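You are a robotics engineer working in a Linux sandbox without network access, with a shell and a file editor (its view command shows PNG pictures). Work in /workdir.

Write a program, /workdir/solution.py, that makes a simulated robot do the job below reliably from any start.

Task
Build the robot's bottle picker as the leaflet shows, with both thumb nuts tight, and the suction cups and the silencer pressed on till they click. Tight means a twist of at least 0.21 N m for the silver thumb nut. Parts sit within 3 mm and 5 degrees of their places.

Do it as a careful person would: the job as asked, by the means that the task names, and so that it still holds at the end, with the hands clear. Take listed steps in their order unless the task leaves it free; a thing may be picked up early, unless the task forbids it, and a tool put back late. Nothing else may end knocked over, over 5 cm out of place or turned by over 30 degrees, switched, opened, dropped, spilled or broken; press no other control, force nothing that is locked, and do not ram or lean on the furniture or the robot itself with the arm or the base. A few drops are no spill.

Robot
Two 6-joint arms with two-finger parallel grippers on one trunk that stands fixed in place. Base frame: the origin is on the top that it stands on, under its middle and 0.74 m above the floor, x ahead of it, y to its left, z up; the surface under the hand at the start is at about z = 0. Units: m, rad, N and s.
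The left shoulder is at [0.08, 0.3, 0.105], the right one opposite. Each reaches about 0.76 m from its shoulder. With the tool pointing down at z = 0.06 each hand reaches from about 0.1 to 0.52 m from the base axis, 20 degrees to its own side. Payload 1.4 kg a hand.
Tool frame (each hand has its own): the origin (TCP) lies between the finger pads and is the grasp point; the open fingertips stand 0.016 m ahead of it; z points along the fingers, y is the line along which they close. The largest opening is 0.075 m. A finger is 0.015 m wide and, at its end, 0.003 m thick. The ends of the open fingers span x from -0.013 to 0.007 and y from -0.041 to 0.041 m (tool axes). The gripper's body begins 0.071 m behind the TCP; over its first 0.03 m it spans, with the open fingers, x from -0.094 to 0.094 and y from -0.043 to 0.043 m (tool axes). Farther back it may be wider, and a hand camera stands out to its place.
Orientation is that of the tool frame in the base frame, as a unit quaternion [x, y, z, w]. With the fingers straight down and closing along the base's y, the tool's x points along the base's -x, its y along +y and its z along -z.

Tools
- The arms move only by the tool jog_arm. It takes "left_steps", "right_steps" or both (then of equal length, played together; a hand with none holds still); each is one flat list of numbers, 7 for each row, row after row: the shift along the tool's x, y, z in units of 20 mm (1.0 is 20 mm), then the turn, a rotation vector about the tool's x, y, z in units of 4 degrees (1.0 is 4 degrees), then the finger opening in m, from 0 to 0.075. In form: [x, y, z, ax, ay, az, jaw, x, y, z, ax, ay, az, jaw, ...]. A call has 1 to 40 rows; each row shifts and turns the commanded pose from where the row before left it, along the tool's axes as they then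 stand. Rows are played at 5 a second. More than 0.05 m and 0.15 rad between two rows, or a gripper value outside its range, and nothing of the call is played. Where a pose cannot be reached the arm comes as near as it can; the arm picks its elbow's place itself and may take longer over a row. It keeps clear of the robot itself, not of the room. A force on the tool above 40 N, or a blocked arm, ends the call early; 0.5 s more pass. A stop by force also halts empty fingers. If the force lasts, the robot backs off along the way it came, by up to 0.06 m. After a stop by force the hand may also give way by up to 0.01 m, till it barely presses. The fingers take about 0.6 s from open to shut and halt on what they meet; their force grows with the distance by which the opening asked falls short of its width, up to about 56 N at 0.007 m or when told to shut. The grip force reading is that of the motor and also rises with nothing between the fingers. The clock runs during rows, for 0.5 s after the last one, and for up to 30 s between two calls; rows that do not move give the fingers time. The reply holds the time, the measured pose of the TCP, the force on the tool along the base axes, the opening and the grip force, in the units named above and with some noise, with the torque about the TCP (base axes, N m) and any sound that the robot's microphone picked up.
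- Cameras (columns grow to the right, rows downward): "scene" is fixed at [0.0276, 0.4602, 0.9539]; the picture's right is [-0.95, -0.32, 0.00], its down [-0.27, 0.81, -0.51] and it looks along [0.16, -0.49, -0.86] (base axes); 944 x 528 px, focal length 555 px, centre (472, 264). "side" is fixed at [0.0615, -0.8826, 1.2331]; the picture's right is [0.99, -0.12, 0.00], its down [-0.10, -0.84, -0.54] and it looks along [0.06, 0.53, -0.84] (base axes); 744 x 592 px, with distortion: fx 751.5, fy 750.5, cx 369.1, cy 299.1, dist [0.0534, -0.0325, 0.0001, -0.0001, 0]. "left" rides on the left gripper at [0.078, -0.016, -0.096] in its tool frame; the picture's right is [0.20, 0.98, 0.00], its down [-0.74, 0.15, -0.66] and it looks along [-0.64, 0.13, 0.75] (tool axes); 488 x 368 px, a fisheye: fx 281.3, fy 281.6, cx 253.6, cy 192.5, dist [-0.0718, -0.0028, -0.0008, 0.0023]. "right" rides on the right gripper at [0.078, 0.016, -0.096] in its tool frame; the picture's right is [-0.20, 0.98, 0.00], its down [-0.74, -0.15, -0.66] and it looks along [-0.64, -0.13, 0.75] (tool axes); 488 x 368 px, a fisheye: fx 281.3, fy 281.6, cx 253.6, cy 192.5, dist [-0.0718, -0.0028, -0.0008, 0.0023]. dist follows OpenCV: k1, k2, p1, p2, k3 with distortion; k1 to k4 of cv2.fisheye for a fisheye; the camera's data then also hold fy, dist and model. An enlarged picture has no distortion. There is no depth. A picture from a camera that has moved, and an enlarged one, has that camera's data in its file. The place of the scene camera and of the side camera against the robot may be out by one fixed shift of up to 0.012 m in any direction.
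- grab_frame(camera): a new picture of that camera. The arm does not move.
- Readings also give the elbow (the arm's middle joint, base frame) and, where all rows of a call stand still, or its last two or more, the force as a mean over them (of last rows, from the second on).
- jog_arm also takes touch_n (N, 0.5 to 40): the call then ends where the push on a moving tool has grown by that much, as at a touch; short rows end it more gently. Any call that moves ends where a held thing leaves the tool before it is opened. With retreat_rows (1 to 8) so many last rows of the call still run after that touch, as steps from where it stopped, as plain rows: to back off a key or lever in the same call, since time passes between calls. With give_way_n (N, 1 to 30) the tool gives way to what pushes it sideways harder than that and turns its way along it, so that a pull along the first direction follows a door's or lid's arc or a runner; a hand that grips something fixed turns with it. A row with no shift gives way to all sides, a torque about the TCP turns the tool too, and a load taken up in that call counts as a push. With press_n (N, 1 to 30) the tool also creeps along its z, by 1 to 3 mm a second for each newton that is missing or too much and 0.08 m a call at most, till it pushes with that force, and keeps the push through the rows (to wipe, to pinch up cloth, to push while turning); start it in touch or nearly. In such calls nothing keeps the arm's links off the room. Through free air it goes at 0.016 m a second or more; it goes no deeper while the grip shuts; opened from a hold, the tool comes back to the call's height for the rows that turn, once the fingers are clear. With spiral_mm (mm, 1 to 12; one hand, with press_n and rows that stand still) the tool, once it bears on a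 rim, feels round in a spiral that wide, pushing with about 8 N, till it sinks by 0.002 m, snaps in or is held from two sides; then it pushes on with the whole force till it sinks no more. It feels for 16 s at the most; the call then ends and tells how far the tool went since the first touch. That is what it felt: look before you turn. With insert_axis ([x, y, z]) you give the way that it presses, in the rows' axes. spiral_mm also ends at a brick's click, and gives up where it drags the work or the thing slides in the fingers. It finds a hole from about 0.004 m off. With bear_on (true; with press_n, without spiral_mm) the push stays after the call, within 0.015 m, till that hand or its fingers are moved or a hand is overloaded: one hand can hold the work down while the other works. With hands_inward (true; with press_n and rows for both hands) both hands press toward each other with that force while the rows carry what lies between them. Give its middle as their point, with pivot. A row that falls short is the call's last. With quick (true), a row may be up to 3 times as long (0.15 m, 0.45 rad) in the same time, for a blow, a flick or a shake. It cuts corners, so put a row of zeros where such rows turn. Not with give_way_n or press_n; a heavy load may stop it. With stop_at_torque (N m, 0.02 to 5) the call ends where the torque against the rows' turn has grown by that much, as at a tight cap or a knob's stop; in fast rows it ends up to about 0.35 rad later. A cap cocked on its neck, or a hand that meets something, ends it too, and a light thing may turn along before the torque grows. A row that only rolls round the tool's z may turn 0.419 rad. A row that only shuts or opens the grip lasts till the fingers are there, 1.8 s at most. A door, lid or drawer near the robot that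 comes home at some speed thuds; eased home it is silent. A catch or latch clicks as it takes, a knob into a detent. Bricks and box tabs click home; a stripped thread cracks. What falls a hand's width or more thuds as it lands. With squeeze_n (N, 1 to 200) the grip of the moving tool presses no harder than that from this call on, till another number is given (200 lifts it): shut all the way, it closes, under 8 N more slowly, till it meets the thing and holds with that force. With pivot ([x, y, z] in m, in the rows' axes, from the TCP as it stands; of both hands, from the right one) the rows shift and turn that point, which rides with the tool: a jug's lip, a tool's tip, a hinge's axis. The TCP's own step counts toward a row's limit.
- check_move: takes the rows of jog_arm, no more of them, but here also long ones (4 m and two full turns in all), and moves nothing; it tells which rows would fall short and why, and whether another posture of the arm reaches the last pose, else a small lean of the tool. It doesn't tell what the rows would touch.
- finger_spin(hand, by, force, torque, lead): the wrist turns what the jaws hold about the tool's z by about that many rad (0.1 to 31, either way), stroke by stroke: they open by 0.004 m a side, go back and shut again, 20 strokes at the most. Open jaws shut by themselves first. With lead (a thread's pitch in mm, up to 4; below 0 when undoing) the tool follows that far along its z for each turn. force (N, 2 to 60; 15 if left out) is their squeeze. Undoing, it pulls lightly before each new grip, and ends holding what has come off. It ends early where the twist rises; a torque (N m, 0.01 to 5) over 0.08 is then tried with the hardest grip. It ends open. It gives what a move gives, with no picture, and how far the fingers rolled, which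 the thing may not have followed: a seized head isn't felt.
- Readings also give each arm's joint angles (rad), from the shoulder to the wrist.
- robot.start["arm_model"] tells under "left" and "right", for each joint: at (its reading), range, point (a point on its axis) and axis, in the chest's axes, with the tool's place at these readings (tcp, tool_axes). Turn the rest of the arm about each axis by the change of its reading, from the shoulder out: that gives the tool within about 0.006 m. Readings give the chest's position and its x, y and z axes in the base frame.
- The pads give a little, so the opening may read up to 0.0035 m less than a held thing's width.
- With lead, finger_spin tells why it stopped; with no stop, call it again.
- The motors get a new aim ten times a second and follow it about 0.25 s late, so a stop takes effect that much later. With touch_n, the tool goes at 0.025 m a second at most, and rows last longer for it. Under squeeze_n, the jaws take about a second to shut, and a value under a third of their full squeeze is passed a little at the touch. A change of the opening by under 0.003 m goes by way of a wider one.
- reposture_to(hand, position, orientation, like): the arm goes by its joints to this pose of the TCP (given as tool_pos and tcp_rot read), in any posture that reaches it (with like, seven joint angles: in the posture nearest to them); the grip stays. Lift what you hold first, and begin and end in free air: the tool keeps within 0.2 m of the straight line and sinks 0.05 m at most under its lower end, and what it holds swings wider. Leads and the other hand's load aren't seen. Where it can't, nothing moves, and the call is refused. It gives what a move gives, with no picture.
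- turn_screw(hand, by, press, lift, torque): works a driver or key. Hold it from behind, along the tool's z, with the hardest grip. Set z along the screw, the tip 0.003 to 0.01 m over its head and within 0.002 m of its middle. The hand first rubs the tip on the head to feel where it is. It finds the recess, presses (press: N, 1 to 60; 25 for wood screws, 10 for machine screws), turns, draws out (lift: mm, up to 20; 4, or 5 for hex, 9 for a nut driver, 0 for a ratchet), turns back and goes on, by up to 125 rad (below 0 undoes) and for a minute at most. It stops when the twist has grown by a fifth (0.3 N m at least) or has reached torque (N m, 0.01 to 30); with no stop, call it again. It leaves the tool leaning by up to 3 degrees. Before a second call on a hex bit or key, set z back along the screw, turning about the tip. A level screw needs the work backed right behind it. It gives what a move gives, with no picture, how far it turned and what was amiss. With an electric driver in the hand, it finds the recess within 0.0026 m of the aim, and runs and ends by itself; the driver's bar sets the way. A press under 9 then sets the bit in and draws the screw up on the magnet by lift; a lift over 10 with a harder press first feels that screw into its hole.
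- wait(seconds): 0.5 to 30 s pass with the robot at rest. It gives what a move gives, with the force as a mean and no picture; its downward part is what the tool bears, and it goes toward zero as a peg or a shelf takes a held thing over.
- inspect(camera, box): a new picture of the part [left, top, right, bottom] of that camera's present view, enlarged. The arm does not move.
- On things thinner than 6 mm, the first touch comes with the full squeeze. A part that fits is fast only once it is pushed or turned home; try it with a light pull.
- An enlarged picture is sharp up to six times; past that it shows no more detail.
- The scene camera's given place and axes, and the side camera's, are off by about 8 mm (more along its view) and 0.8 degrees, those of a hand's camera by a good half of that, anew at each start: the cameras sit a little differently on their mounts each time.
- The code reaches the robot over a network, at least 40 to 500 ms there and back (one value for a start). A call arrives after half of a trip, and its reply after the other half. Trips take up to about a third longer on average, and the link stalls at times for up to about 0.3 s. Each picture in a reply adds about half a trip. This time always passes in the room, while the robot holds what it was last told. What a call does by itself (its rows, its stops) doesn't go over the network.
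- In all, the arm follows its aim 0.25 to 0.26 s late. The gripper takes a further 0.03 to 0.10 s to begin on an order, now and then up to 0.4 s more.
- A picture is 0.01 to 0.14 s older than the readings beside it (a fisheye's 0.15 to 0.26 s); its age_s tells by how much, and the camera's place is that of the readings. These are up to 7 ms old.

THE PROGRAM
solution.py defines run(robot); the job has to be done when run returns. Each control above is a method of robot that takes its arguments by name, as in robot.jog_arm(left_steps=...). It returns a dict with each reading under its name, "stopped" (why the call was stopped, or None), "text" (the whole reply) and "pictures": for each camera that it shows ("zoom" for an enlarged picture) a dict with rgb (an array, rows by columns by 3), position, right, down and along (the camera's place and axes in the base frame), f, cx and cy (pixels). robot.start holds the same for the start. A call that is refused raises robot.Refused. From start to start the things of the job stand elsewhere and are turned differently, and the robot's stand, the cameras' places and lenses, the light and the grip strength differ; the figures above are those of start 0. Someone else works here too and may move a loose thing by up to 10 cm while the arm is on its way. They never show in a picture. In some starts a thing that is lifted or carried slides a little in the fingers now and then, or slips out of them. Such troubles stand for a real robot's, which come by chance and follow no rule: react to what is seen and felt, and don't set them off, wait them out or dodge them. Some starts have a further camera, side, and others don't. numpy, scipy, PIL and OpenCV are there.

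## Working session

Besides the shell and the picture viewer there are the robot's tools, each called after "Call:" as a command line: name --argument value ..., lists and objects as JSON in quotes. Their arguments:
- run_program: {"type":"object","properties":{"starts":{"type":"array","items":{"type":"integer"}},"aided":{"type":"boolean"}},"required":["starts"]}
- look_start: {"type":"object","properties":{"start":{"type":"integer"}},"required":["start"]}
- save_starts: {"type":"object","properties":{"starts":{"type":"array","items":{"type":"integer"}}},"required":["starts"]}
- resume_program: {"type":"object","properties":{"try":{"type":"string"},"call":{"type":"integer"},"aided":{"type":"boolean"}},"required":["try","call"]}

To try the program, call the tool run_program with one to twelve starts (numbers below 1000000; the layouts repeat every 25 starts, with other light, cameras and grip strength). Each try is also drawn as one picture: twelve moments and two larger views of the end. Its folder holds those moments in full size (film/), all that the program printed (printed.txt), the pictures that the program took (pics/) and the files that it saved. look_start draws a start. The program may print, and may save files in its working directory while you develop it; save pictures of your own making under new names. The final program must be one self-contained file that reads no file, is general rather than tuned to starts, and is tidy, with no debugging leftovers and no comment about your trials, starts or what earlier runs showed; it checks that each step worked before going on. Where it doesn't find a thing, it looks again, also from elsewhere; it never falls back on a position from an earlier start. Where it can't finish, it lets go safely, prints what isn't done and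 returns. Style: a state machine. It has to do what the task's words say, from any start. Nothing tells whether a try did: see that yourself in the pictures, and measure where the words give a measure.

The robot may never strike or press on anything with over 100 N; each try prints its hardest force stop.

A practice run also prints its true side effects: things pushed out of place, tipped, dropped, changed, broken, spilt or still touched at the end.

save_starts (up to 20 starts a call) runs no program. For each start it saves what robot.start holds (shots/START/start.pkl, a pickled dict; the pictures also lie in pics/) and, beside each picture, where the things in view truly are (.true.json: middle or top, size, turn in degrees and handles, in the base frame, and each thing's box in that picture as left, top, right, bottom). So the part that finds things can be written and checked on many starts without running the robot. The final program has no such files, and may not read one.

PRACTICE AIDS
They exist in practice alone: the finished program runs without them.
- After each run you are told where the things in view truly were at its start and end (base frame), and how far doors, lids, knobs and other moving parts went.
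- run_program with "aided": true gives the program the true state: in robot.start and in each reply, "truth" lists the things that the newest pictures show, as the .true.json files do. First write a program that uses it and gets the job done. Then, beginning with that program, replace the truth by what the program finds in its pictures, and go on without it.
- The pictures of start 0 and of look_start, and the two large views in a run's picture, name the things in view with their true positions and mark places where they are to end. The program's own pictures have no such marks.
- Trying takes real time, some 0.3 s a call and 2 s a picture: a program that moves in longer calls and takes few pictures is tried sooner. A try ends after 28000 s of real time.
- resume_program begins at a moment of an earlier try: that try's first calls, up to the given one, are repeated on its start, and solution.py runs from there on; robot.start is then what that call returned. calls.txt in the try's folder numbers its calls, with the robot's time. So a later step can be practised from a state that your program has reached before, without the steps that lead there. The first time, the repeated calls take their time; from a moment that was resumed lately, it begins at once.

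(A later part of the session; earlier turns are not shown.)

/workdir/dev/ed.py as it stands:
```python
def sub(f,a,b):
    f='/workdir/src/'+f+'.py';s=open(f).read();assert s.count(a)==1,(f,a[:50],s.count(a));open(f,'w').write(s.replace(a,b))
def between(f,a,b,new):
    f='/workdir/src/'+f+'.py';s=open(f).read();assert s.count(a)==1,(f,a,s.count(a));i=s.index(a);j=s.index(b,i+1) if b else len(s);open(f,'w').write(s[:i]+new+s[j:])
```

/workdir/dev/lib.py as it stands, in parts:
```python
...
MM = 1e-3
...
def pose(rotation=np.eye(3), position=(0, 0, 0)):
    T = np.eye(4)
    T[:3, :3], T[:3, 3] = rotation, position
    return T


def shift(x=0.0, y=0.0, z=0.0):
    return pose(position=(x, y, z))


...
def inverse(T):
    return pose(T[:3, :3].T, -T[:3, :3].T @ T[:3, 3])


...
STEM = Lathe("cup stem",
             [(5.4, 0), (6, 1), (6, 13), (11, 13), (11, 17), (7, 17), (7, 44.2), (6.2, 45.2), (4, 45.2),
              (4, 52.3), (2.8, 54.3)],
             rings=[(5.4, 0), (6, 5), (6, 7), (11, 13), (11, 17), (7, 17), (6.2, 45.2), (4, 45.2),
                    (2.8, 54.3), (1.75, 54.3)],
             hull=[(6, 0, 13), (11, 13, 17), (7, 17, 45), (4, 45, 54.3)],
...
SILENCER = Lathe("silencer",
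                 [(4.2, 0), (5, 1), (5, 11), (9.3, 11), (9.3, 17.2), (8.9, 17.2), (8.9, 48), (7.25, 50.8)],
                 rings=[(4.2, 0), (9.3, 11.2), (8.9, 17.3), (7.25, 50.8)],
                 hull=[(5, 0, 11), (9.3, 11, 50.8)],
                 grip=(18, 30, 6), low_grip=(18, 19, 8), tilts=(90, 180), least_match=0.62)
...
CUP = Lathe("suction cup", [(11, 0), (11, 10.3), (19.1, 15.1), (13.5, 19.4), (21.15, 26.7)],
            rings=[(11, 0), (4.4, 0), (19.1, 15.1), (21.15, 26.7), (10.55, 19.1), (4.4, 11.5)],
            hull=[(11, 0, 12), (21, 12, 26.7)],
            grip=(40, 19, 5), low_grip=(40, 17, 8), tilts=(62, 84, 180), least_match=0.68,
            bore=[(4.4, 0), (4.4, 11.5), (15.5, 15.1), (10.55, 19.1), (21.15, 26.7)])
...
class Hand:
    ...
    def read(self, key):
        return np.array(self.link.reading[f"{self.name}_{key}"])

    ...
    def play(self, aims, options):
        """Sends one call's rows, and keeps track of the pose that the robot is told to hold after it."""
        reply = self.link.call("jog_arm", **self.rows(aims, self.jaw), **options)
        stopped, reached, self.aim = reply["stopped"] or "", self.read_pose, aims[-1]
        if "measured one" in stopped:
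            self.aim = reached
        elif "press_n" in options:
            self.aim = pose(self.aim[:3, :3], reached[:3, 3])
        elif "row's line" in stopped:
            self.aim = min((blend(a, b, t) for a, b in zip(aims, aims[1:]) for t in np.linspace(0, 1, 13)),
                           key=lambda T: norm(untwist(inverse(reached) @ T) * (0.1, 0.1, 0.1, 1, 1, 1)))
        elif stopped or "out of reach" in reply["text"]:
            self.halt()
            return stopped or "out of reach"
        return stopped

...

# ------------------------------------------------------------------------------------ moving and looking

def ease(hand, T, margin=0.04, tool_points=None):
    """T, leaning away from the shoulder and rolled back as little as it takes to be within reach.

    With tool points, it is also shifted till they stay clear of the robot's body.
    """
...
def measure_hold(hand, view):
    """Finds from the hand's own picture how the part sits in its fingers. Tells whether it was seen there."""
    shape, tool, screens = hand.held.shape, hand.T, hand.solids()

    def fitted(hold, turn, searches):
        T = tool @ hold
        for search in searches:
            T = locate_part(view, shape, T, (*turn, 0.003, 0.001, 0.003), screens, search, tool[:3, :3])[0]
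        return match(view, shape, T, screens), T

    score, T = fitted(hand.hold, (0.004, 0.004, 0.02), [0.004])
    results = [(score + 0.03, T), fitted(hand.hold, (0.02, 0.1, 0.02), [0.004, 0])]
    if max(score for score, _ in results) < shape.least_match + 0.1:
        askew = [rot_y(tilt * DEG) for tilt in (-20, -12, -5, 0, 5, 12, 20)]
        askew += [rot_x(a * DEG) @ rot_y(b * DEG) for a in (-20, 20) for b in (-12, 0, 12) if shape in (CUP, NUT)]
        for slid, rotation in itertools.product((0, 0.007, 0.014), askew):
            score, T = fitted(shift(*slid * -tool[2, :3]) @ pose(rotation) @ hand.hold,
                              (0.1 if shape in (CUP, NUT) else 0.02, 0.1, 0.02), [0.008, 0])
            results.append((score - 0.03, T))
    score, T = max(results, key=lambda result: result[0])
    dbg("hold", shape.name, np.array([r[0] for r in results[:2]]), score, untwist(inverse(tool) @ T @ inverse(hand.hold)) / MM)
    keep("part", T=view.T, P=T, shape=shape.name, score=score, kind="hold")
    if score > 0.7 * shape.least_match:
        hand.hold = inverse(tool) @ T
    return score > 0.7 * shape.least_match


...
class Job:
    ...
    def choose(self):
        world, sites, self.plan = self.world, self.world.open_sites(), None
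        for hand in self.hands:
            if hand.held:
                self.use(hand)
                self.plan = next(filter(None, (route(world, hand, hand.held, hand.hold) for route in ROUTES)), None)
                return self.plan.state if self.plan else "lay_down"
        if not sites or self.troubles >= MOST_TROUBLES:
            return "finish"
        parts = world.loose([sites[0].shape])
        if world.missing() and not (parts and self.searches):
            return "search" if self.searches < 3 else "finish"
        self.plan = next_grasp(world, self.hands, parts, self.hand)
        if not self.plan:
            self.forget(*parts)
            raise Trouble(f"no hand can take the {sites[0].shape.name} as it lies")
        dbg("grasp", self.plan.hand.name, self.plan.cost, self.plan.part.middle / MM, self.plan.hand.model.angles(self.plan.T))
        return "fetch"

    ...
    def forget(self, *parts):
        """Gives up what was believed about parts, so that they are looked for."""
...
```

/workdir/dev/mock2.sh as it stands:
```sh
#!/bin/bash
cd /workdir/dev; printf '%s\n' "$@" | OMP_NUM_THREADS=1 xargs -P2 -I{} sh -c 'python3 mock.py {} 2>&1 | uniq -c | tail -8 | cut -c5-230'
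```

```bash
cd /workdir && python3 - <<'E'
exec(open('/workdir/dev/ed.py').read())
sub('e_world','''        hand.hold = inverse(tool) @ T
    return score''','''        hand.hold = shift(x=HOLD_BIAS * (shape in (STEM, SILENCER, CUP))) @ inverse(tool) @ T
    return score''')
sub('e_world','''# ------------------------------------------------------------------------------------ moving and looking

''','''# ------------------------------------------------------------------------------------ moving and looking

HOLD_BIAS = 0.6 * MM  # a tall part in the fingers looks this much farther from the camera than it is


''')
sub('g_job','''        if not self.plan:
            self.forget(*parts)
''','''        if not self.plan:
            for hand in self.hands:
                hand.failed_poses = hand.failed_poses[-1:]
            self.forget(*parts)
''')
sub('d_hand','''        elif "press_n" in options:
            self.aim = pose(self.aim[:3, :3], reached[:3, 3])
''','')
E
python3 dev/build.py dev && cat dev/devlog.py && cat dev/states.sh dev/seg.sh && dev/mock2.sh 2000 2001 2002 2003 100 101
```

```text
# ---- development harness
import pickle as _pk, time as _tm
np.set_printoptions(precision=2, suppress=True, linewidth=200)
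cv2.setNumThreads(1)
_LOG = {}
def dbg(*a):
    if 'f' not in _LOG: _LOG['f'] = open('dbg.txt', 'w')
    print('[%d]' % _LOG.get('n', 0), *[round(float(x), 2) if isinstance(x, (float, np.floating)) else x for x in a], file=_LOG['f'], flush=True)
def keep(tag, **kw):
    if 'k' not in _LOG: _LOG['k'] = open('keep.pkl', 'wb')
    _pk.dump((_LOG.get('n', 0), tag, kw), _LOG['k']); _LOG['k'].flush()
def _named():
    return {k: v for k, v in globals().items() if k in ('STEM', 'NUT', 'CUP', 'SILENCER', 'KEEPER', 'LEAFLET', 'KEEPER_REST') or (isinstance(v, type) and k[0] != '_' and k not in ('Rotation', 'ConvexHull'))}
def snapshot(job, state):
    """the job's state at the start of each state, for resuming and offline study"""
    import io, zlib
    names = {id(v): k for k, v in _named().items()}; names[id(job.link)] = 'LINK'
    class P(_pk.Pickler):
        def persistent_id(s, o):
            return 'NONE' if isinstance(o, np.ndarray) and o.ndim == 3 and o.size > 1e5 else names.get(id(o))
    b = io.BytesIO(); P(b).dump(job.__dict__)
    if 's' not in _LOG: _LOG['s'] = open('snap.pkl', 'wb')
    _pk.dump((_LOG.get('n', 0), state, zlib.compress(b.getvalue())), _LOG['s']); _LOG['s'].flush()
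def restore(job, folder, call, state=None):
    import io, zlib
    f = open('/workdir/runs/%s/snap.pkl' % folder, 'rb'); names = dict(_named(), LINK=job.link, NONE=None)
    class U(_pk.Unpickler):
        def persistent_load(s, k): return names[k]
    while True:
        n, st, data = _pk.load(f)
        if n >= call and state in (None, st):
            job.__dict__.update(U(io.BytesIO(zlib.decompress(data))).load()); return n, st
_STD = ('t:', 'left_', 'right_', 'chest', 'left joints', 'right joints', 'taken')
class Logged:
    def __init__(s, robot):
        s.r = robot; s.start = robot.start; s.Refused = robot.Refused; s.f = open('log.pkl', 'wb'); _LOG['n'] = 0; s.put('start', {}, robot.start)
    def put(s, name, kw, r):
        d = {k: v for k, v in r.items() if k != 'pictures'}
        d['pictures'] = {c: {k: v for k, v in p.items() if k != 'rgb'} for c, p in r.get('pictures', {}).items()}
        if 'truth' in r: _LOG['truth'] = r['truth']
        _pk.dump((_LOG['n'], name, kw, d, None, _tm.time()), s.f); s.f.flush()
        odd = [l for l in r['text'].split('\n') if not l.startswith(_STD) and 'times; it has' not in l]
        if odd or r.get('stopped'): dbg('   >>', name, {k: v for k, v in kw.items() if 'steps' not in k}, odd)
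    def __getattr__(s, name):
        def f(**kw):
            _LOG['n'] += 1; r = getattr(s.r, name)(**kw); s.put(name, kw, r); return r
        return f
#!/bin/bash
grep -E "STATE|TROUBLE" /workdir/runs/$1/dbg.txt | grep -v choose | awk '{n=substr($1,2)+0; if($2=="TROUBLE")printf "!"; else printf " %d:%s",n,substr($3,1,5)} END{print ""}'
#!/bin/bash
# seg.sh RUN from to
awk -v a=$2 -v b=$3 '{n=substr($1,2)+0} n>=a&&n<=b' /workdir/runs/$1/dbg.txt | sed 's/np.float64(\([-0-9.]*\))/\1/g; s/the commanded pose is now the measured one/CMD=MEAS/' | cut -c1-${4:-300}
  1 2000 calls 180 t 493 cpu 27 {'hand_over': 2, 'set_down': 1} ['tem33']
  1 2001 calls 171 t 473 cpu 30 {'hand_over': 1, 'set_down': 1} ['tem15', 'tem33', 'tem33', 'tem33', 'cer15', 'cup15', 'cup37', 'cup37', 'cup15']
  1 2003 calls 219 t 610 cpu 36 {'hand_over': 4, 'set_down': 3} ['tem33', 'tem31', 'cup15']
  1 2002 calls 230 t 630 cpu 43 {'hand_over': 5, 'set_down': 3} ['cup15', 'cup25', 'cup37', 'cup37']
  1 101 calls 159 t 421 cpu 20 {'set_down': 1} ['tem25', 'cup15', 'cup35']
  1 100 calls 161 t 433 cpu 24 {'hand_over': 1} ['cup15', 'cup25', 'cup15', 'cup15', 'cup15']
```

Call:
run_program --starts '[9,3,8,6,27,29,25,35,30,32,36,34]' --aided true

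```text
start 9: the program ran to its end; ended at 1214 s after 503 calls; force stops 0; side effects: none; picture: runs/016_start9/film.png
truly, at the start (base frame, m): cup stem middle [0.465, 0.354, 0.027], turned 22.0 degrees; cup stem middle [0.152, 0.096, 0.027], turned 13.0 degrees; cup stem middle [0.414, 0.036, 0.027], turned 172.0 degrees; cup stem middle [0.096, 0.152, 0.027], turned -154.0 degrees; cup stem middle [0.214, 0.337, 0.009], turned 84.0 degrees; cup stem middle [0.184, 0.015, 0.027], turned 86.0 degrees; keeper plate middle [0.23, -0.05, 0.016], turned -90.0 degrees; suction cup middle [0.358, -0.354, 0.014], turned -166.0 degrees; suction cup middle [0.323, -0.275, 0.014], turned 7.0 degrees; suction cup middle [0.177, -0.379, 0.014], turned 94.0 degrees; suction cup middle [0.381, -0.173, 0.014], turned 81.0 degrees; suction cup middle [0.346, -0.458, 0.014], turned -57.0 degrees; suction cup middle [0.422, -0.303, 0.014], turned 2.0 degrees; silver thumb nut middle [0.482, 0.288, 0.008], turned 87.0 degrees; silver thumb nut middle [0.158, -0.321, 0.008], turned 14.0 degrees; exhaust silencer middle [0.437, 0.157, 0.026], turned 0.0 degrees
truly, at the end (base frame, m): cup stem middle [0.335, 0.076, 0.059], turned 37.0 degrees; cup stem middle [0.335, 0.026, 0.059], turned -32.0 degrees; cup stem middle [0.335, -0.025, 0.059], turned 176.0 degrees; cup stem middle [0.335, -0.126, 0.059], turned -134.0 degrees; cup stem middle [0.335, -0.175, 0.059], turned -64.0 degrees; keeper plate middle [0.336, -0.05, 0.053], turned -90.0 degrees; suction cup middle [0.335, -0.075, 0.091], turned -92.0 degrees; suction cup middle [0.335, 0.076, 0.091], turned 37.0 degrees; suction cup middle [0.335, -0.126, 0.091], turned 160.0 degrees; suction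 cup middle [0.335, 0.026, 0.091], turned -161.0 degrees; suction cup middle [0.335, -0.175, 0.091], turned 46.0 degrees; suction cup middle [0.335, -0.025, 0.091], turned 46.0 degrees; silver thumb nut middle [0.335, 0.125, 0.065], turned -37.0 degrees; silver thumb nut middle [0.335, -0.225, 0.065], turned 71.0 degrees; exhaust silencer middle [0.395, -0.05, 0.06], turned -13.0 degrees
align: the thumb nut slipped out of the right hand
The bottle picker is built.

start 3: the program ran to its end; ended at 1139 s after 468 calls; force stops 0; side effects: none; picture: runs/016_start3/film.png
truly, at the start (base frame, m): cup stem middle [0.212, 0.161, 0.016], turned -58.0 degrees; cup stem middle [0.166, 0.075, 0.009], turned 73.0 degrees; cup stem middle [0.364, -0.093, 0.027], turned 3.0 degrees; cup stem middle [0.475, 0.127, 0.027], turned 49.0 degrees; cup stem middle [0.392, -0.195, 0.027], turned -148.0 degrees; cup stem middle [-0.004, -0.129, 0.027], turned 67.0 degrees; keeper plate middle [0.18, -0.2, 0.016], turned -90.0 degrees; suction cup middle [0.393, -0.699, 0.014], turned 180.0 degrees; suction cup middle [0.005, -0.43, 0.014], turned -104.0 degrees; suction cup middle [0.341, -0.359, 0.014], turned 62.0 degrees; suction cup middle [0.384, -0.431, 0.014], turned 19.0 degrees; suction cup middle [0.093, -0.55, 0.014], turned 140.0 degrees; suction cup middle [0.394, -0.511, 0.014], turned -62.0 degrees; silver thumb nut middle [0.008, 0.1, 0.008], turned 112.0 degrees; silver thumb nut middle [0.203, -0.439, 0.008], turned -60.0 degrees; exhaust silencer middle [0.404, 0.142, 0.026], turned 95.0 degrees
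truly, at the end (base frame, m): cup stem middle [0.285, -0.124, 0.059], turned -105.0 degrees; cup stem middle [0.285, -0.175, 0.059], turned 48.0 degrees; cup stem middle [0.285, -0.325, 0.059], turned -41.0 degrees; cup stem middle [0.285, -0.074, 0.059], turned 169.0 degrees; cup stem middle [0.285, -0.275, 0.059], turned -148.0 degrees; cup stem middle [0.285, -0.225, 0.059], turned 81.0 degrees; keeper plate middle [0.285, -0.201, 0.053], turned -90.0 degrees; suction cup middle [0.285, -0.074, 0.091], turned -91.0 degrees; suction cup middle [0.285, -0.175, 0.091], turned 137.0 degrees; suction cup middle [0.285, -0.124, 0.091], turned 2.0 degrees; suction cup middle [0.285, -0.225, 0.091], turned -176.0 degrees; suction cup middle [0.285, -0.325, 0.091], turned 140.0 degrees; suction cup middle [0.285, -0.275, 0.091], turned 58.0 degrees; silver thumb nut middle [0.285, -0.025, 0.065], turned -161.0 degrees; silver thumb nut middle [0.285, -0.375, 0.065], turned -80.0 degrees; exhaust silencer middle [0.345, -0.2, 0.06], turned 64.0 degrees
The bottle picker is built.

start 8: the program ran to its end; ended at 1161 s after 581 calls; force stops 0; side effects: none; picture: runs/016_start8/film.png
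truly, at the start (base frame, m): cup stem middle [0.047, 0.549, 0.027], turned -95.0 degrees; cup stem middle [0.24, 0.692, 0.027], turned -28.0 degrees; cup stem middle [0.541, 0.495, 0.027], turned 178.0 degrees; cup stem middle [0.389, 0.385, 0.027], turned -86.0 degrees; cup stem middle [0.061, 0.459, 0.027], turned 142.0 degrees; cup stem middle [0.379, 0.428, 0.027], turned -153.0 degrees; keeper plate middle [0.23, 0.25, 0.016], turned -90.0 degrees; suction cup middle [0.459, 0.284, 0.014], turned -176.0 degrees; suction cup middle [0.348, -0.206, 0.014], turned -103.0 degrees; suction cup middle [0.454, -0.013, 0.014], turned 127.0 degrees; suction cup middle [0.274, -0.144, 0.014], turned -41.0 degrees; suction cup middle [0.08, 0.155, 0.014], turned -22.0 degrees; suction cup middle [0.43, 0.134, 0.014], turned -72.0 degrees; silver thumb nut middle [0.146, 0.597, 0.008], turned -10.0 degrees; silver thumb nut middle [0.335, 0.011, 0.008], turned -179.0 degrees; exhaust silencer middle [0.153, 0.204, 0.026], turned -17.0 degrees
truly, at the end (base frame, m): cup stem middle [0.335, 0.375, 0.059], turned -171.0 degrees; cup stem middle [0.335, 0.275, 0.059], turned 8.0 degrees; cup stem middle [0.335, 0.325, 0.059], turned 163.0 degrees; cup stem middle [0.335, 0.175, 0.059], turned -131.0 degrees; cup stem middle [0.335, 0.225, 0.059], turned 83.0 degrees; cup stem middle [0.335, 0.125, 0.059], turned 176.0 degrees; keeper plate middle [0.334, 0.25, 0.053], turned -90.0 degrees; suction cup middle [0.335, 0.325, 0.091], turned 49.0 degrees; suction cup middle [0.335, 0.125, 0.091], turned -73.0 degrees; suction cup middle [0.335, 0.225, 0.091], turned -22.0 degrees; suction cup middle [0.335, 0.275, 0.091], turned 64.0 degrees; suction cup middle [0.335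, 0.175, 0.091], turned -37.0 degrees; suction cup middle [0.335, 0.375, 0.091], turned -42.0 degrees; silver thumb nut middle [0.335, 0.425, 0.065], turned -165.0 degrees; silver thumb nut middle [0.335, 0.075, 0.065], turned -156.0 degrees; exhaust silencer middle [0.395, 0.25, 0.06], turned -47.0 degrees
align: the cup stem slipped out of the left hand
check: the thumb nut at y = -175 mm is not home
The bottle picker is built.

start 6: the program ran to its end; ended at 1244 s after 555 calls; force stops 0; side effects: none; picture: runs/016_start6/film.png
truly, at the start (base frame, m): cup stem middle [0.089, 0.448, 0.027], turned 8.0 degrees; cup stem middle [0.4, 0.455, 0.027], turned -169.0 degrees; cup stem middle [0.452, -0.01, 0.027], turned -76.0 degrees; cup stem middle [0.294, 0.223, 0.027], turned 53.0 degrees; cup stem middle [0.394, 0.151, 0.027], turned 112.0 degrees; cup stem middle [0.425, 0.367, 0.027], turned 33.0 degrees; keeper plate middle [0.23, 0.05, 0.016], turned -90.0 degrees; suction cup middle [0.385, -0.122, 0.014], turned -55.0 degrees; suction cup middle [0.368, -0.459, 0.014], turned -6.0 degrees; suction cup middle [0.104, -0.139, 0.014], turned 21.0 degrees; suction cup middle [0.388, -0.317, 0.014], turned -126.0 degrees; suction cup middle [0.249, -0.299, 0.014], turned 43.0 degrees; suction cup middle [0.293, -0.23, 0.014], turned -5.0 degrees; silver thumb nut middle [0.169, 0.252, 0.008], turned -132.0 degrees; silver thumb nut middle [0.46, -0.4, 0.008], turned -58.0 degrees; exhaust silencer middle [0.168, 0.075, 0.026], turned 135.0 degrees
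truly, at the end (base frame, m): cup stem middle [0.335, 0.126, 0.059], turned -156.0 degrees; cup stem middle [0.335, 0.176, 0.059], turned 146.0 degrees; cup stem middle [0.335, -0.075, 0.059], turned 29.0 degrees; cup stem middle [0.335, -0.025, 0.059], turned 10.0 degrees; cup stem middle [0.335, 0.025, 0.059], turned 23.0 degrees; cup stem middle [0.335, 0.075, 0.059], turned -27.0 degrees; keeper plate middle [0.335, 0.051, 0.053], turned -90.0 degrees; suction cup middle [0.335, 0.176, 0.091], turned 95.0 degrees; suction cup middle [0.335, -0.075, 0.091], turned -18.0 degrees; suction cup middle [0.335, 0.126, 0.091], turned 125.0 degrees; suction cup middle [0.335, -0.025, 0.091], turned -21.0 degrees; suction cup middle [0.335, 0.025, 0.091], turned -77.0 degrees; suction cup middle [0.335, 0.075, 0.091], turned 55.0 degrees; silver thumb nut middle [0.335, 0.225, 0.065], turned -153.0 degrees; silver thumb nut middle [0.335, -0.125, 0.065], turned 46.0 degrees; exhaust silencer middle [0.395, 0.05, 0.06], turned 75.0 degrees
align: the thumb nut slipped out of the right hand
check: the thumb nut at y = -175 mm is not seen in its place
fetch: the fingers met something on their way down to the suction cup
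fetch: the fingers met something on their way down to the suction cup
set_down: the suction cup slipped out of the right hand
The bottle picker is built.

start 27: the program ran to its end; ended at 1184 s after 495 calls; force stops 0; side effects: none; picture: runs/016_start27/film.png
truly, at the start (base frame, m): cup stem middle [0.29, -0.055, 0.027], turned -30.0 degrees; cup stem middle [0.453, 0.228, 0.027], turned 97.0 degrees; cup stem middle [0.432, 0.168, 0.009], turned -81.0 degrees; cup stem middle [0.388, 0.269, 0.027], turned -103.0 degrees; cup stem middle [0.092, -0.157, 0.027], turned -59.0 degrees; cup stem middle [0.423, 0.001, 0.027], turned -90.0 degrees; keeper plate middle [0.23, -0.15, 0.016], turned -90.0 degrees; suction cup middle [0.329, -0.561, 0.014], turned -131.0 degrees; suction cup middle [0.158, -0.164, 0.014], turned 87.0 degrees; suction cup middle [0.384, -0.271, 0.014], turned -153.0 degrees; suction cup middle [0.411, -0.408, 0.014], turned 93.0 degrees; suction cup middle [0.134, -0.407, 0.014], turned -15.0 degrees; suction cup middle [0.128, -0.579, 0.014], turned 162.0 degrees; silver thumb nut middle [0.175, -0.099, 0.008], turned 125.0 degrees; silver thumb nut middle [0.178, -0.294, 0.008], turned -96.0 degrees; exhaust silencer middle [0.18, -0.019, 0.026], turned 116.0 degrees
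truly, at the end (base frame, m): cup stem middle [0.335, -0.175, 0.059], turned -164.0 degrees; cup stem middle [0.335, -0.075, 0.059], turned -54.0 degrees; cup stem middle [0.335, -0.125, 0.059], turned 138.0 degrees; cup stem middle [0.335, -0.025, 0.059], turned -103.0 degrees; cup stem middle [0.335, -0.226, 0.059], turned -178.0 degrees; cup stem middle [0.335, -0.276, 0.059], turned -15.0 degrees; keeper plate middle [0.335, -0.151, 0.053], turned -90.0 degrees; suction cup middle [0.335, -0.226, 0.091], turned -11.0 degrees; suction cup middle [0.335, -0.075, 0.091], turned -169.0 degrees; suction cup middle [0.335, -0.025, 0.091], turned -3.0 degrees; suction cup middle [0.335, -0.175, 0.091], turned 167.0 degrees; suction cup middle [0.335, -0.125, 0.091], turned 60.0 degrees; suction cup middle [0.335, -0.276, 0.091], turned -48.0 degrees; silver thumb nut middle [0.335, -0.325, 0.065], turned -59.0 degrees; silver thumb nut middle [0.335, 0.025, 0.065], turned -52.0 degrees; exhaust silencer middle [0.395, -0.15, 0.06], turned 114.0 degrees
The bottle picker is built.

start 29: the program ran to its end; ended at 898 s after 420 calls; force stops 0; side effects: none; picture: runs/016_start29/film.png
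truly, at the start (base frame, m): cup stem middle [0.354, -0.042, 0.027], turned 17.0 degrees; cup stem middle [0.483, 0.076, 0.027], turned 41.0 degrees; cup stem middle [0.1, -0.016, 0.027], turned 148.0 degrees; cup stem middle [0.146, 0.008, 0.027], turned -88.0 degrees; cup stem middle [0.11, -0.097, 0.027], turned -60.0 degrees; cup stem middle [0.424, -0.081, 0.027], turned -66.0 degrees; keeper plate middle [0.23, -0.25, 0.016], turned -90.0 degrees; suction cup middle [0.434, -0.484, 0.014], turned 125.0 degrees; suction cup middle [0.421, -0.601, 0.014], turned -138.0 degrees; suction cup middle [0.355, -0.705, 0.014], turned 29.0 degrees; suction cup middle [0.301, -0.506, 0.014], turned 1.0 degrees; suction cup middle [0.279, -0.642, 0.014], turned 51.0 degrees; suction cup middle [0.197, -0.529, 0.014], turned -163.0 degrees; silver thumb nut middle [0.453, -0.146, 0.008], turned 2.0 degrees; silver thumb nut middle [0.348, -0.575, 0.008], turned 17.0 degrees; exhaust silencer middle [0.192, 0.205, 0.026], turned 126.0 degrees
truly, at the end (base frame, m): cup stem middle [0.335, -0.175, 0.059], turned -58.0 degrees; cup stem middle [0.335, -0.125, 0.059], turned 11.0 degrees; cup stem middle [0.335, -0.225, 0.059], turned 117.0 degrees; cup stem middle [0.335, -0.326, 0.059], turned -164.0 degrees; cup stem middle [0.335, -0.376, 0.059], turned -106.0 degrees; cup stem middle [0.335, -0.275, 0.059], turned 9.0 degrees; keeper plate middle [0.334, -0.251, 0.053], turned -90.0 degrees; suction cup middle [0.335, -0.175, 0.091], turned -40.0 degrees; suction cup middle [0.335, -0.225, 0.091], turned 87.0 degrees; suction cup middle [0.335, -0.125, 0.091], turned 163.0 degrees; suction cup middle [0.335, -0.275, 0.091], turned 135.0 degrees; suction cup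 middle [0.335, -0.376, 0.091], turned 35.0 degrees; suction cup middle [0.335, -0.326, 0.091], turned -28.0 degrees; silver thumb nut middle [0.335, -0.075, 0.065], turned -137.0 degrees; silver thumb nut middle [0.335, -0.425, 0.065], turned -77.0 degrees; exhaust silencer middle [0.395, -0.25, 0.06], turned 78.0 degrees
The bottle picker is built.

start 25: the program ran to its end; ended at 1043 s after 442 calls; force stops 0; side effects: none; picture: runs/016_start25/film.png
truly, at the start (base frame, m): cup stem middle [0.174, 0.203, 0.027], turned -23.0 degrees; cup stem middle [0.439, 0.091, 0.027], turned 93.0 degrees; cup stem middle [0.108, 0.146, 0.027], turned 88.0 degrees; cup stem middle [0.111, -0.007, 0.027], turned 45.0 degrees; cup stem middle [0.43, 0.313, 0.027], turned 26.0 degrees; cup stem middle [0.234, 0.357, 0.027], turned -108.0 degrees; keeper plate middle [0.23, -0.05, 0.016], turned -90.0 degrees; suction cup middle [0.456, -0.295, 0.014], turned -176.0 degrees; suction cup middle [0.243, -0.549, 0.014], turned 97.0 degrees; suction cup middle [0.35, -0.451, 0.014], turned -30.0 degrees; suction cup middle [0.144, -0.071, 0.014], turned 141.0 degrees; suction cup middle [0.402, -0.231, 0.014], turned -88.0 degrees; suction cup middle [0.376, -0.31, 0.014], turned 66.0 degrees; silver thumb nut middle [0.383, 0.153, 0.008], turned -97.0 degrees; silver thumb nut middle [0.29, -0.386, 0.008], turned -110.0 degrees; exhaust silencer middle [0.416, 0.051, 0.026], turned 44.0 degrees
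truly, at the end (base frame, m): cup stem middle [0.335, -0.025, 0.059], turned 172.0 degrees; cup stem middle [0.335, -0.125, 0.059], turned 48.0 degrees; cup stem middle [0.335, -0.075, 0.059], turned 44.0 degrees; cup stem middle [0.335, -0.175, 0.059], turned 30.0 degrees; cup stem middle [0.335, 0.025, 0.059], turned -19.0 degrees; cup stem middle [0.335, 0.076, 0.059], turned 132.0 degrees; keeper plate middle [0.335, -0.051, 0.053], turned -90.0 degrees; suction cup middle [0.335, -0.075, 0.091], turned -57.0 degrees; suction cup middle [0.335, -0.175, 0.091], turned -143.0 degrees; suction cup middle [0.335, -0.125, 0.091], turned 75.0 degrees; suction cup middle [0.335, 0.076, 0.091], turned 111.0 degrees; suction cup middle [0.335, 0.025, 0.091], turned -164.0 degrees; suction cup middle [0.335, -0.025, 0.091], turned -159.0 degrees; silver thumb nut middle [0.335, 0.125, 0.065], turned 141.0 degrees; silver thumb nut middle [0.335, -0.225, 0.065], turned -146.0 degrees; exhaust silencer middle [0.395, -0.05, 0.06], turned 103.0 degrees
The bottle picker is built.

start 35: the program ran to its end; ended at 1117 s after 458 calls; force stops 0; side effects: none; picture: runs/016_start35/film.png
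truly, at the start (base frame, m): cup stem middle [0.451, -0.118, 0.027], turned -162.0 degrees; cup stem middle [0.294, 0.302, 0.009], turned 38.0 degrees; cup stem middle [0.443, 0.252, 0.027], turned -168.0 degrees; cup stem middle [0.092, 0.091, 0.027], turned 134.0 degrees; cup stem middle [0.253, 0.286, 0.027], turned -88.0 degrees; cup stem middle [0.438, 0.054, 0.027], turned 70.0 degrees; keeper plate middle [0.23, -0.15, 0.016], turned -90.0 degrees; suction cup middle [0.561, -0.577, 0.014], turned 140.0 degrees; suction cup middle [0.425, -0.455, 0.014], turned 178.0 degrees; suction cup middle [0.126, -0.489, 0.014], turned 54.0 degrees; suction cup middle [0.357, -0.424, 0.014], turned 84.0 degrees; suction cup middle [0.241, -0.41, 0.014], turned -22.0 degrees; suction cup middle [0.32, -0.571, 0.014], turned -92.0 degrees; silver thumb nut middle [0.508, 0.2, 0.008], turned -98.0 degrees; silver thumb nut middle [0.127, -0.152, 0.008], turned -134.0 degrees; exhaust silencer middle [0.411, 0.189, 0.026], turned 74.0 degrees
truly, at the end (base frame, m): cup stem middle [0.335, -0.225, 0.059], turned 123.0 degrees; cup stem middle [0.335, -0.125, 0.059], turned 86.0 degrees; cup stem middle [0.335, -0.075, 0.059], turned -92.0 degrees; cup stem middle [0.335, -0.276, 0.059], turned -1.0 degrees; cup stem middle [0.335, -0.024, 0.059], turned 136.0 degrees; keeper plate middle [0.335, -0.15, 0.053], turned -90.0 degrees; suction cup middle [0.335, -0.024, 0.091], turned -130.0 degrees; suction cup middle [0.335, -0.125, 0.091], turned -93.0 degrees; suction cup middle [0.335, -0.225, 0.091], turned -157.0 degrees; suction cup middle [0.335, -0.075, 0.091], turned -156.0 degrees; suction cup middle [0.335, -0.175, 0.091], turned 82.0 degrees; suction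 cup middle [0.335, -0.276, 0.091], turned 28.0 degrees; silver thumb nut middle [0.335, 0.025, 0.065], turned 48.0 degrees; silver thumb nut middle [0.335, -0.325, 0.065], turned 119.0 degrees; exhaust silencer middle [0.395, -0.15, 0.06], turned 45.0 degrees
The bottle picker is built.

start 30: the program ran to its end; ended at 956 s after 446 calls; force stops 0; side effects: none; picture: runs/016_start30/film.png
truly, at the start (base frame, m): cup stem middle [0.482, -0.023, 0.027], turned -30.0 degrees; cup stem middle [0.159, 0.062, 0.027], turned -90.0 degrees; cup stem middle [0.181, -0.368, 0.027], turned 95.0 degrees; cup stem middle [0.192, 0.19, 0.027], turned 136.0 degrees; cup stem middle [0.225, -0.026, 0.027], turned -63.0 degrees; cup stem middle [0.175, -0.152, 0.027], turned 13.0 degrees; keeper plate middle [0.23, -0.25, 0.016], turned -90.0 degrees; suction cup middle [0.11, -0.498, 0.014], turned 82.0 degrees; suction cup middle [0.463, -0.672, 0.014], turned 144.0 degrees; suction cup middle [0.334, -0.558, 0.014], turned 84.0 degrees; suction cup middle [0.327, -0.467, 0.014], turned 127.0 degrees; suction cup middle [0.159, -0.684, 0.014], turned 23.0 degrees; suction cup middle [0.395, -0.442, 0.014], turned 180.0 degrees; silver thumb nut middle [0.496, 0.066, 0.008], turned -90.0 degrees; silver thumb nut middle [0.101, -0.602, 0.008], turned 101.0 degrees; exhaust silencer middle [0.1, -0.16, 0.026], turned -145.0 degrees
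truly, at the end (base frame, m): cup stem middle [0.335, -0.175, 0.059], turned -15.0 degrees; cup stem middle [0.335, -0.225, 0.059], turned 135.0 degrees; cup stem middle [0.335, -0.275, 0.059], turned 65.0 degrees; cup stem middle [0.335, -0.125, 0.059], turned -133.0 degrees; cup stem middle [0.335, -0.326, 0.059], turned -152.0 degrees; cup stem middle [0.335, -0.376, 0.059], turned -1.0 degrees; keeper plate middle [0.335, -0.251, 0.053], turned -90.0 degrees; suction cup middle [0.335, -0.326, 0.091], turned -128.0 degrees; suction cup middle [0.335, -0.125, 0.091], turned 69.0 degrees; suction cup middle [0.335, -0.275, 0.091], turned -156.0 degrees; suction cup middle [0.335, -0.225, 0.091], turned -38.0 degrees; suction cup middle [0.335, -0.376, 0.091], turned 23.0 degrees; suction cup middle [0.335, -0.175, 0.091], turned -121.0 degrees; silver thumb nut middle [0.335, -0.075, 0.065], turned -4.0 degrees; silver thumb nut middle [0.335, -0.425, 0.065], turned 66.0 degrees; exhaust silencer middle [0.395, -0.25, 0.06], turned 95.0 degrees
The bottle picker is built.

start 32: the program ran to its end; ended at 963 s after 450 calls; force stops 0; side effects: none; picture: runs/016_start32/film.png
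truly, at the start (base frame, m): cup stem middle [0.502, 0.45, 0.027], turned 53.0 degrees; cup stem middle [0.178, 0.337, 0.027], turned 175.0 degrees; cup stem middle [0.44, 0.586, 0.027], turned 32.0 degrees; cup stem middle [0.297, 0.283, 0.027], turned -34.0 degrees; cup stem middle [0.284, 0.587, 0.027], turned 80.0 degrees; cup stem middle [0.396, 0.441, 0.027], turned 80.0 degrees; keeper plate middle [0.23, 0.15, 0.016], turned -90.0 degrees; suction cup middle [0.499, -0.306, 0.014], turned 48.0 degrees; suction cup middle [0.444, 0.07, 0.014], turned 67.0 degrees; suction cup middle [0.14, 0.077, 0.014], turned -45.0 degrees; suction cup middle [0.135, -0.179, 0.014], turned -133.0 degrees; suction cup middle [0.335, -0.191, 0.014], turned 32.0 degrees; suction cup middle [0.337, -0.3, 0.014], turned -1.0 degrees; silver thumb nut middle [0.453, 0.172, 0.008], turned 79.0 degrees; silver thumb nut middle [0.408, -0.154, 0.008], turned -2.0 degrees; exhaust silencer middle [0.458, 0.217, 0.026], turned -101.0 degrees
truly, at the end (base frame, m): cup stem middle [0.335, 0.075, 0.059], turned -112.0 degrees; cup stem middle [0.335, 0.125, 0.059], turned 55.0 degrees; cup stem middle [0.335, 0.225, 0.059], turned -134.0 degrees; cup stem middle [0.335, 0.024, 0.059], turned -79.0 degrees; cup stem middle [0.335, 0.276, 0.059], turned -40.0 degrees; cup stem middle [0.335, 0.175, 0.059], turned 50.0 degrees; keeper plate middle [0.334, 0.151, 0.053], turned -90.0 degrees; suction cup middle [0.335, 0.075, 0.091], turned 123.0 degrees; suction cup middle [0.335, 0.225, 0.091], turned 97.0 degrees; suction cup middle [0.335, 0.276, 0.091], turned -41.0 degrees; suction cup middle [0.335, 0.175, 0.091], turned 139.0 degrees; suction cup middle [0.335, 0.125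, 0.091], turned 92.0 degrees; suction cup middle [0.335, 0.024, 0.091], turned -60.0 degrees; silver thumb nut middle [0.335, 0.325, 0.065], turned 62.0 degrees; silver thumb nut middle [0.335, -0.025, 0.065], turned -65.0 degrees; exhaust silencer middle [0.395, 0.15, 0.06], turned 139.0 degrees
fetch: the fingers met something on their way down to the cup stem
The bottle picker is built.

start 36: the program ran to its end; ended at 1000 s after 462 calls; force stops 0; side effects: none; picture: runs/016_start36/film.png
truly, at the start (base frame, m): cup stem middle [0.489, 0.387, 0.027], turned 129.0 degrees; cup stem middle [0.315, 0.357, 0.03], turned -131.0 degrees; cup stem middle [0.236, 0.198, 0.027], turned 138.0 degrees; cup stem middle [0.397, 0.092, 0.027], turned 15.0 degrees; cup stem middle [0.187, 0.204, 0.027], turned 173.0 degrees; cup stem middle [0.428, -0.096, 0.027], turned -24.0 degrees; keeper plate middle [0.23, -0.05, 0.016], turned -90.0 degrees; suction cup middle [0.275, -0.443, 0.014], turned 12.0 degrees; suction cup middle [0.466, -0.277, 0.014], turned -20.0 degrees; suction cup middle [0.367, -0.272, 0.014], turned -38.0 degrees; suction cup middle [0.415, -0.349, 0.014], turned 97.0 degrees; suction cup middle [0.129, -0.397, 0.014], turned 132.0 degrees; suction cup middle [0.29, -0.514, 0.014], turned 5.0 degrees; silver thumb nut middle [0.414, 0.249, 0.008], turned 114.0 degrees; silver thumb nut middle [0.278, -0.381, 0.008], turned 174.0 degrees; exhaust silencer middle [0.414, 0.401, 0.026], turned 57.0 degrees
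truly, at the end (base frame, m): cup stem middle [0.335, 0.075, 0.059], turned 172.0 degrees; cup stem middle [0.335, -0.125, 0.059], turned 139.0 degrees; cup stem middle [0.335, 0.025, 0.059], turned 93.0 degrees; cup stem middle [0.335, -0.075, 0.059], turned -150.0 degrees; cup stem middle [0.335, -0.025, 0.059], turned 113.0 degrees; cup stem middle [0.335, -0.175, 0.059], turned 65.0 degrees; keeper plate middle [0.335, -0.051, 0.053], turned -90.0 degrees; suction cup middle [0.335, -0.125, 0.091], turned 116.0 degrees; suction cup middle [0.335, -0.025, 0.091], turned 160.0 degrees; suction cup middle [0.335, 0.025, 0.092], turned -67.0 degrees; suction cup middle [0.335, -0.075, 0.091], turned -128.0 degrees; suction cup middle [0.335, 0.075, 0.091], turned -19.0 degrees; suction cup middle [0.335, -0.175, 0.091], turned 124.0 degrees; silver thumb nut middle [0.335, 0.125, 0.065], turned -40.0 degrees; silver thumb nut middle [0.335, -0.225, 0.065], turned -59.0 degrees; exhaust silencer middle [0.395, -0.05, 0.06], turned -123.0 degrees
The bottle picker is built.

start 34: the program ran to its end; ended at 1039 s after 518 calls; force stops 0; side effects: none; picture: runs/016_start34/film.png
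truly, at the start (base frame, m): cup stem middle [0.465, 0.354, 0.027], turned 22.0 degrees; cup stem middle [0.152, 0.096, 0.027], turned 13.0 degrees; cup stem middle [0.414, 0.036, 0.027], turned 172.0 degrees; cup stem middle [0.096, 0.152, 0.027], turned -154.0 degrees; cup stem middle [0.214, 0.337, 0.009], turned 84.0 degrees; cup stem middle [0.184, 0.015, 0.027], turned 86.0 degrees; keeper plate middle [0.23, -0.05, 0.016], turned -90.0 degrees; suction cup middle [0.358, -0.354, 0.014], turned -166.0 degrees; suction cup middle [0.323, -0.275, 0.014], turned 7.0 degrees; suction cup middle [0.177, -0.379, 0.014], turned 94.0 degrees; suction cup middle [0.381, -0.173, 0.014], turned 81.0 degrees; suction cup middle [0.346, -0.458, 0.014], turned -57.0 degrees; suction cup middle [0.422, -0.303, 0.014], turned 2.0 degrees; silver thumb nut middle [0.482, 0.288, 0.008], turned 87.0 degrees; silver thumb nut middle [0.158, -0.321, 0.008], turned 14.0 degrees; exhaust silencer middle [0.437, 0.157, 0.026], turned 0.0 degrees
truly, at the end (base frame, m): cup stem middle [0.335, 0.076, 0.059], turned 36.0 degrees; cup stem middle [0.335, 0.025, 0.059], turned 42.0 degrees; cup stem middle [0.335, -0.075, 0.059], turned -38.0 degrees; cup stem middle [0.335, -0.025, 0.059], turned 176.0 degrees; cup stem middle [0.335, -0.125, 0.059], turned -119.0 degrees; cup stem middle [0.335, -0.176, 0.059], turned -63.0 degrees; keeper plate middle [0.335, -0.05, 0.053], turned -90.0 degrees; suction cup middle [0.335, -0.075, 0.091], turned -92.0 degrees; suction cup middle [0.335, 0.076, 0.091], turned 37.0 degrees; suction cup middle [0.335, -0.125, 0.091], turned 133.0 degrees; suction cup middle [0.335, 0.025, 0.091], turned -158.0 degrees; suction cup middle [0.335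, -0.176, 0.091], turned 48.0 degrees; suction cup middle [0.335, -0.025, 0.091], turned 167.0 degrees; silver thumb nut middle [0.335, 0.125, 0.065], turned -36.0 degrees; silver thumb nut middle [0.335, -0.225, 0.065], turned 56.0 degrees; exhaust silencer middle [0.395, -0.05, 0.06], turned -14.0 degrees
The bottle picker is built.
```

```bash
cd /workdir && rm -rf /tmp/src_016 && cp -r src /tmp/src_016 && for r in runs/016_*; do echo "== $(basename $r) snaps: $(grep -c -i 'heard.*snap' $r/dbg.txt) other sounds: $(grep -o "heard[^']*" $r/dbg.txt | grep -v snap | sort | uniq -c | tr '\n' ';') strokes $(grep -c '\] stroke' $r/dbg.txt)"; grep tighten $r/dbg.txt | sed 's/np.float64(\([-0-9.]*\))/\1/g' | cut -c1-200; done
```

```text
== 016_start25 snaps: 7 other sounds:  strokes 18
[246] tighten 0.38 [0.1, 0.22, 0.22, 0.28, 0.26, 0.31, 0.36, 0.37, 0.4, 0.43]
[315] tighten 0.4 [0.1, 0.17, 0.19, 0.24, 0.28, 0.33, 0.38, 0.31, 0.42, 0.39, 0.46]
== 016_start27 snaps: 7 other sounds:  strokes 19
[302] tighten 0.4 [0.01, 0.18, 0.14, 0.26, 0.21, 0.31, 0.21, 0.19, 0.24, 0.26, 0.27, 0.33, 0.38, 0.36, 0.39, 0.39, 0.42]
[378] tighten 0.4 [-0.02, 0.18, 0.27, 0.25, 0.26, 0.29, 0.34, 0.31, 0.3, 0.23, 0.24, 0.28, 0.28, 0.35, 0.38, 0.42, 0.39, 0.49]
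== 016_start29 snaps: 7 other sounds:  strokes 18
[228] tighten 0.41 [0.07, 0.19, 0.19, 0.25, 0.27, 0.27, 0.33, 0.34, 0.37, 0.4, 0.42, 0.33, 0.32, 0.31, 0.4, 0.41, 0.47]
[300] tighten 0.4 [-0.05, 0.19, 0.18, 0.19, 0.25, 0.24, 0.3, 0.29, 0.28, 0.31, 0.32, 0.35, 0.37, 0.4, 0.37, 0.41, 0.47]
== 016_start3 snaps: 7 other sounds:  strokes 18
[265] tighten 0.39 [0.02, 0.21, 0.23, 0.22, 0.18, 0.23, 0.26, 0.2, 0.33, 0.27, 0.31, 0.33, 0.31, 0.3, 0.35, 0.47, 0.43]
[334] tighten 0.39 [0.09, 0.19, 0.17, 0.23, 0.24, 0.28, 0.36, 0.26, 0.31, 0.41, 0.37, 0.38, 0.35, 0.44]
== 016_start30 snaps: 7 other sounds:  strokes 18
[227] tighten 0.4 [0.04, 0.2, 0.25, 0.21, 0.2, 0.28, 0.39, 0.33, 0.41, 0.4, 0.52]
[319] tighten 0.4 [0.07, 0.14, 0.19, 0.24, 0.28, 0.28, 0.29, 0.32, 0.36, 0.38, 0.32, 0.35, 0.3, 0.25, 0.31, 0.27, 0.29, 0.36, 0.42, 0.46]
== 016_start32 snaps: 7 other sounds:  strokes 18
[253] tighten 0.4 [0.06, 0.19, 0.22, 0.24, 0.32, 0.24, 0.29, 0.38, 0.43, 0.36, 0.43]
[317] tighten 0.4 [0.1, 0.19, 0.18, 0.21, 0.25, 0.26, 0.31, 0.31, 0.29, 0.47, 0.43]
== 016_start34 snaps: 7 other sounds:  strokes 18
[287] tighten 0.4 [0.01, 0.14, 0.22, 0.23, 0.3, 0.36, 0.28, 0.38, 0.42, 0.44]
[375] tighten 0.4 [0.14, 0.18, 0.25, 0.24, 0.24, 0.3, 0.29, 0.36, 0.3, 0.41, 0.4, 0.44]
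== 016_start35 snaps: 7 other sounds:  strokes 18
[250] tighten 0.4 [0.09, 0.21, 0.21, 0.25, 0.24, 0.33, 0.34, 0.36, 0.46, 0.43]
[320] tighten 0.4 [0.04, 0.16, 0.16, 0.22, 0.25, 0.24, 0.29, 0.32, 0.29, 0.31, 0.36, 0.36, 0.33, 0.4, 0.43, 0.47]
== 016_start36 snaps: 7 other sounds:       1 heard: pop; strokes 19
[240] tighten 0.4 [0.01, 0.07, 0.09, 0.12, 0.13, 0.23, 0.22, 0.25, 0.27, 0.27, 0.29, 0.3, 0.36, 0.36, 0.39, 0.41, 0.44]
[310] tighten 0.39 [0.06, 0.2, 0.29, 0.27, 0.34, 0.36, 0.37, 0.33, 0.36, 0.39, 0.38, 0.46]
== 016_start6 snaps: 7 other sounds:  strokes 18
[262] tighten 0.4 [0.07, 0.2, 0.24, 0.27, 0.31, 0.27, 0.29, 0.35, 0.43, 0.37, 0.4, 0.42, 0.51]
[340] tighten 0.41 [0.05, 0.19, 0.22, 0.21, 0.2, 0.3, 0.3, 0.28, 0.34, 0.38, 0.39, 0.32, 0.3, 0.35, 0.38, 0.32, 0.39, 0.45, 0.53]
== 016_start8 snaps: 7 other sounds:  strokes 38
[249] tighten 0.41 [0.07, 0.2, 0.21, 0.23, 0.23, 0.26, 0.33, 0.35, 0.32, 0.37, 0.44, 0.48]
[411] tighten 0.4 [0.07, 0.19, 0.23, 0.23, 0.26, 0.26, 0.4, 0.34]
[423] tighten 0.36 [0.0, 0.17, 0.27, 0.37, 0.42, 0.43]
== 016_start9 snaps: 7 other sounds:  strokes 18
[274] tighten 0.4 [0.06, 0.17, 0.22, 0.25, 0.26, 0.34, 0.32, 0.43, 0.37, 0.41, 0.48]
[371] tighten 0.41 [0.11, 0.28, 0.24, 0.27, 0.2, 0.35, 0.2, 0.35, 0.35, 0.37, 0.42, 0.4, 0.41]
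```

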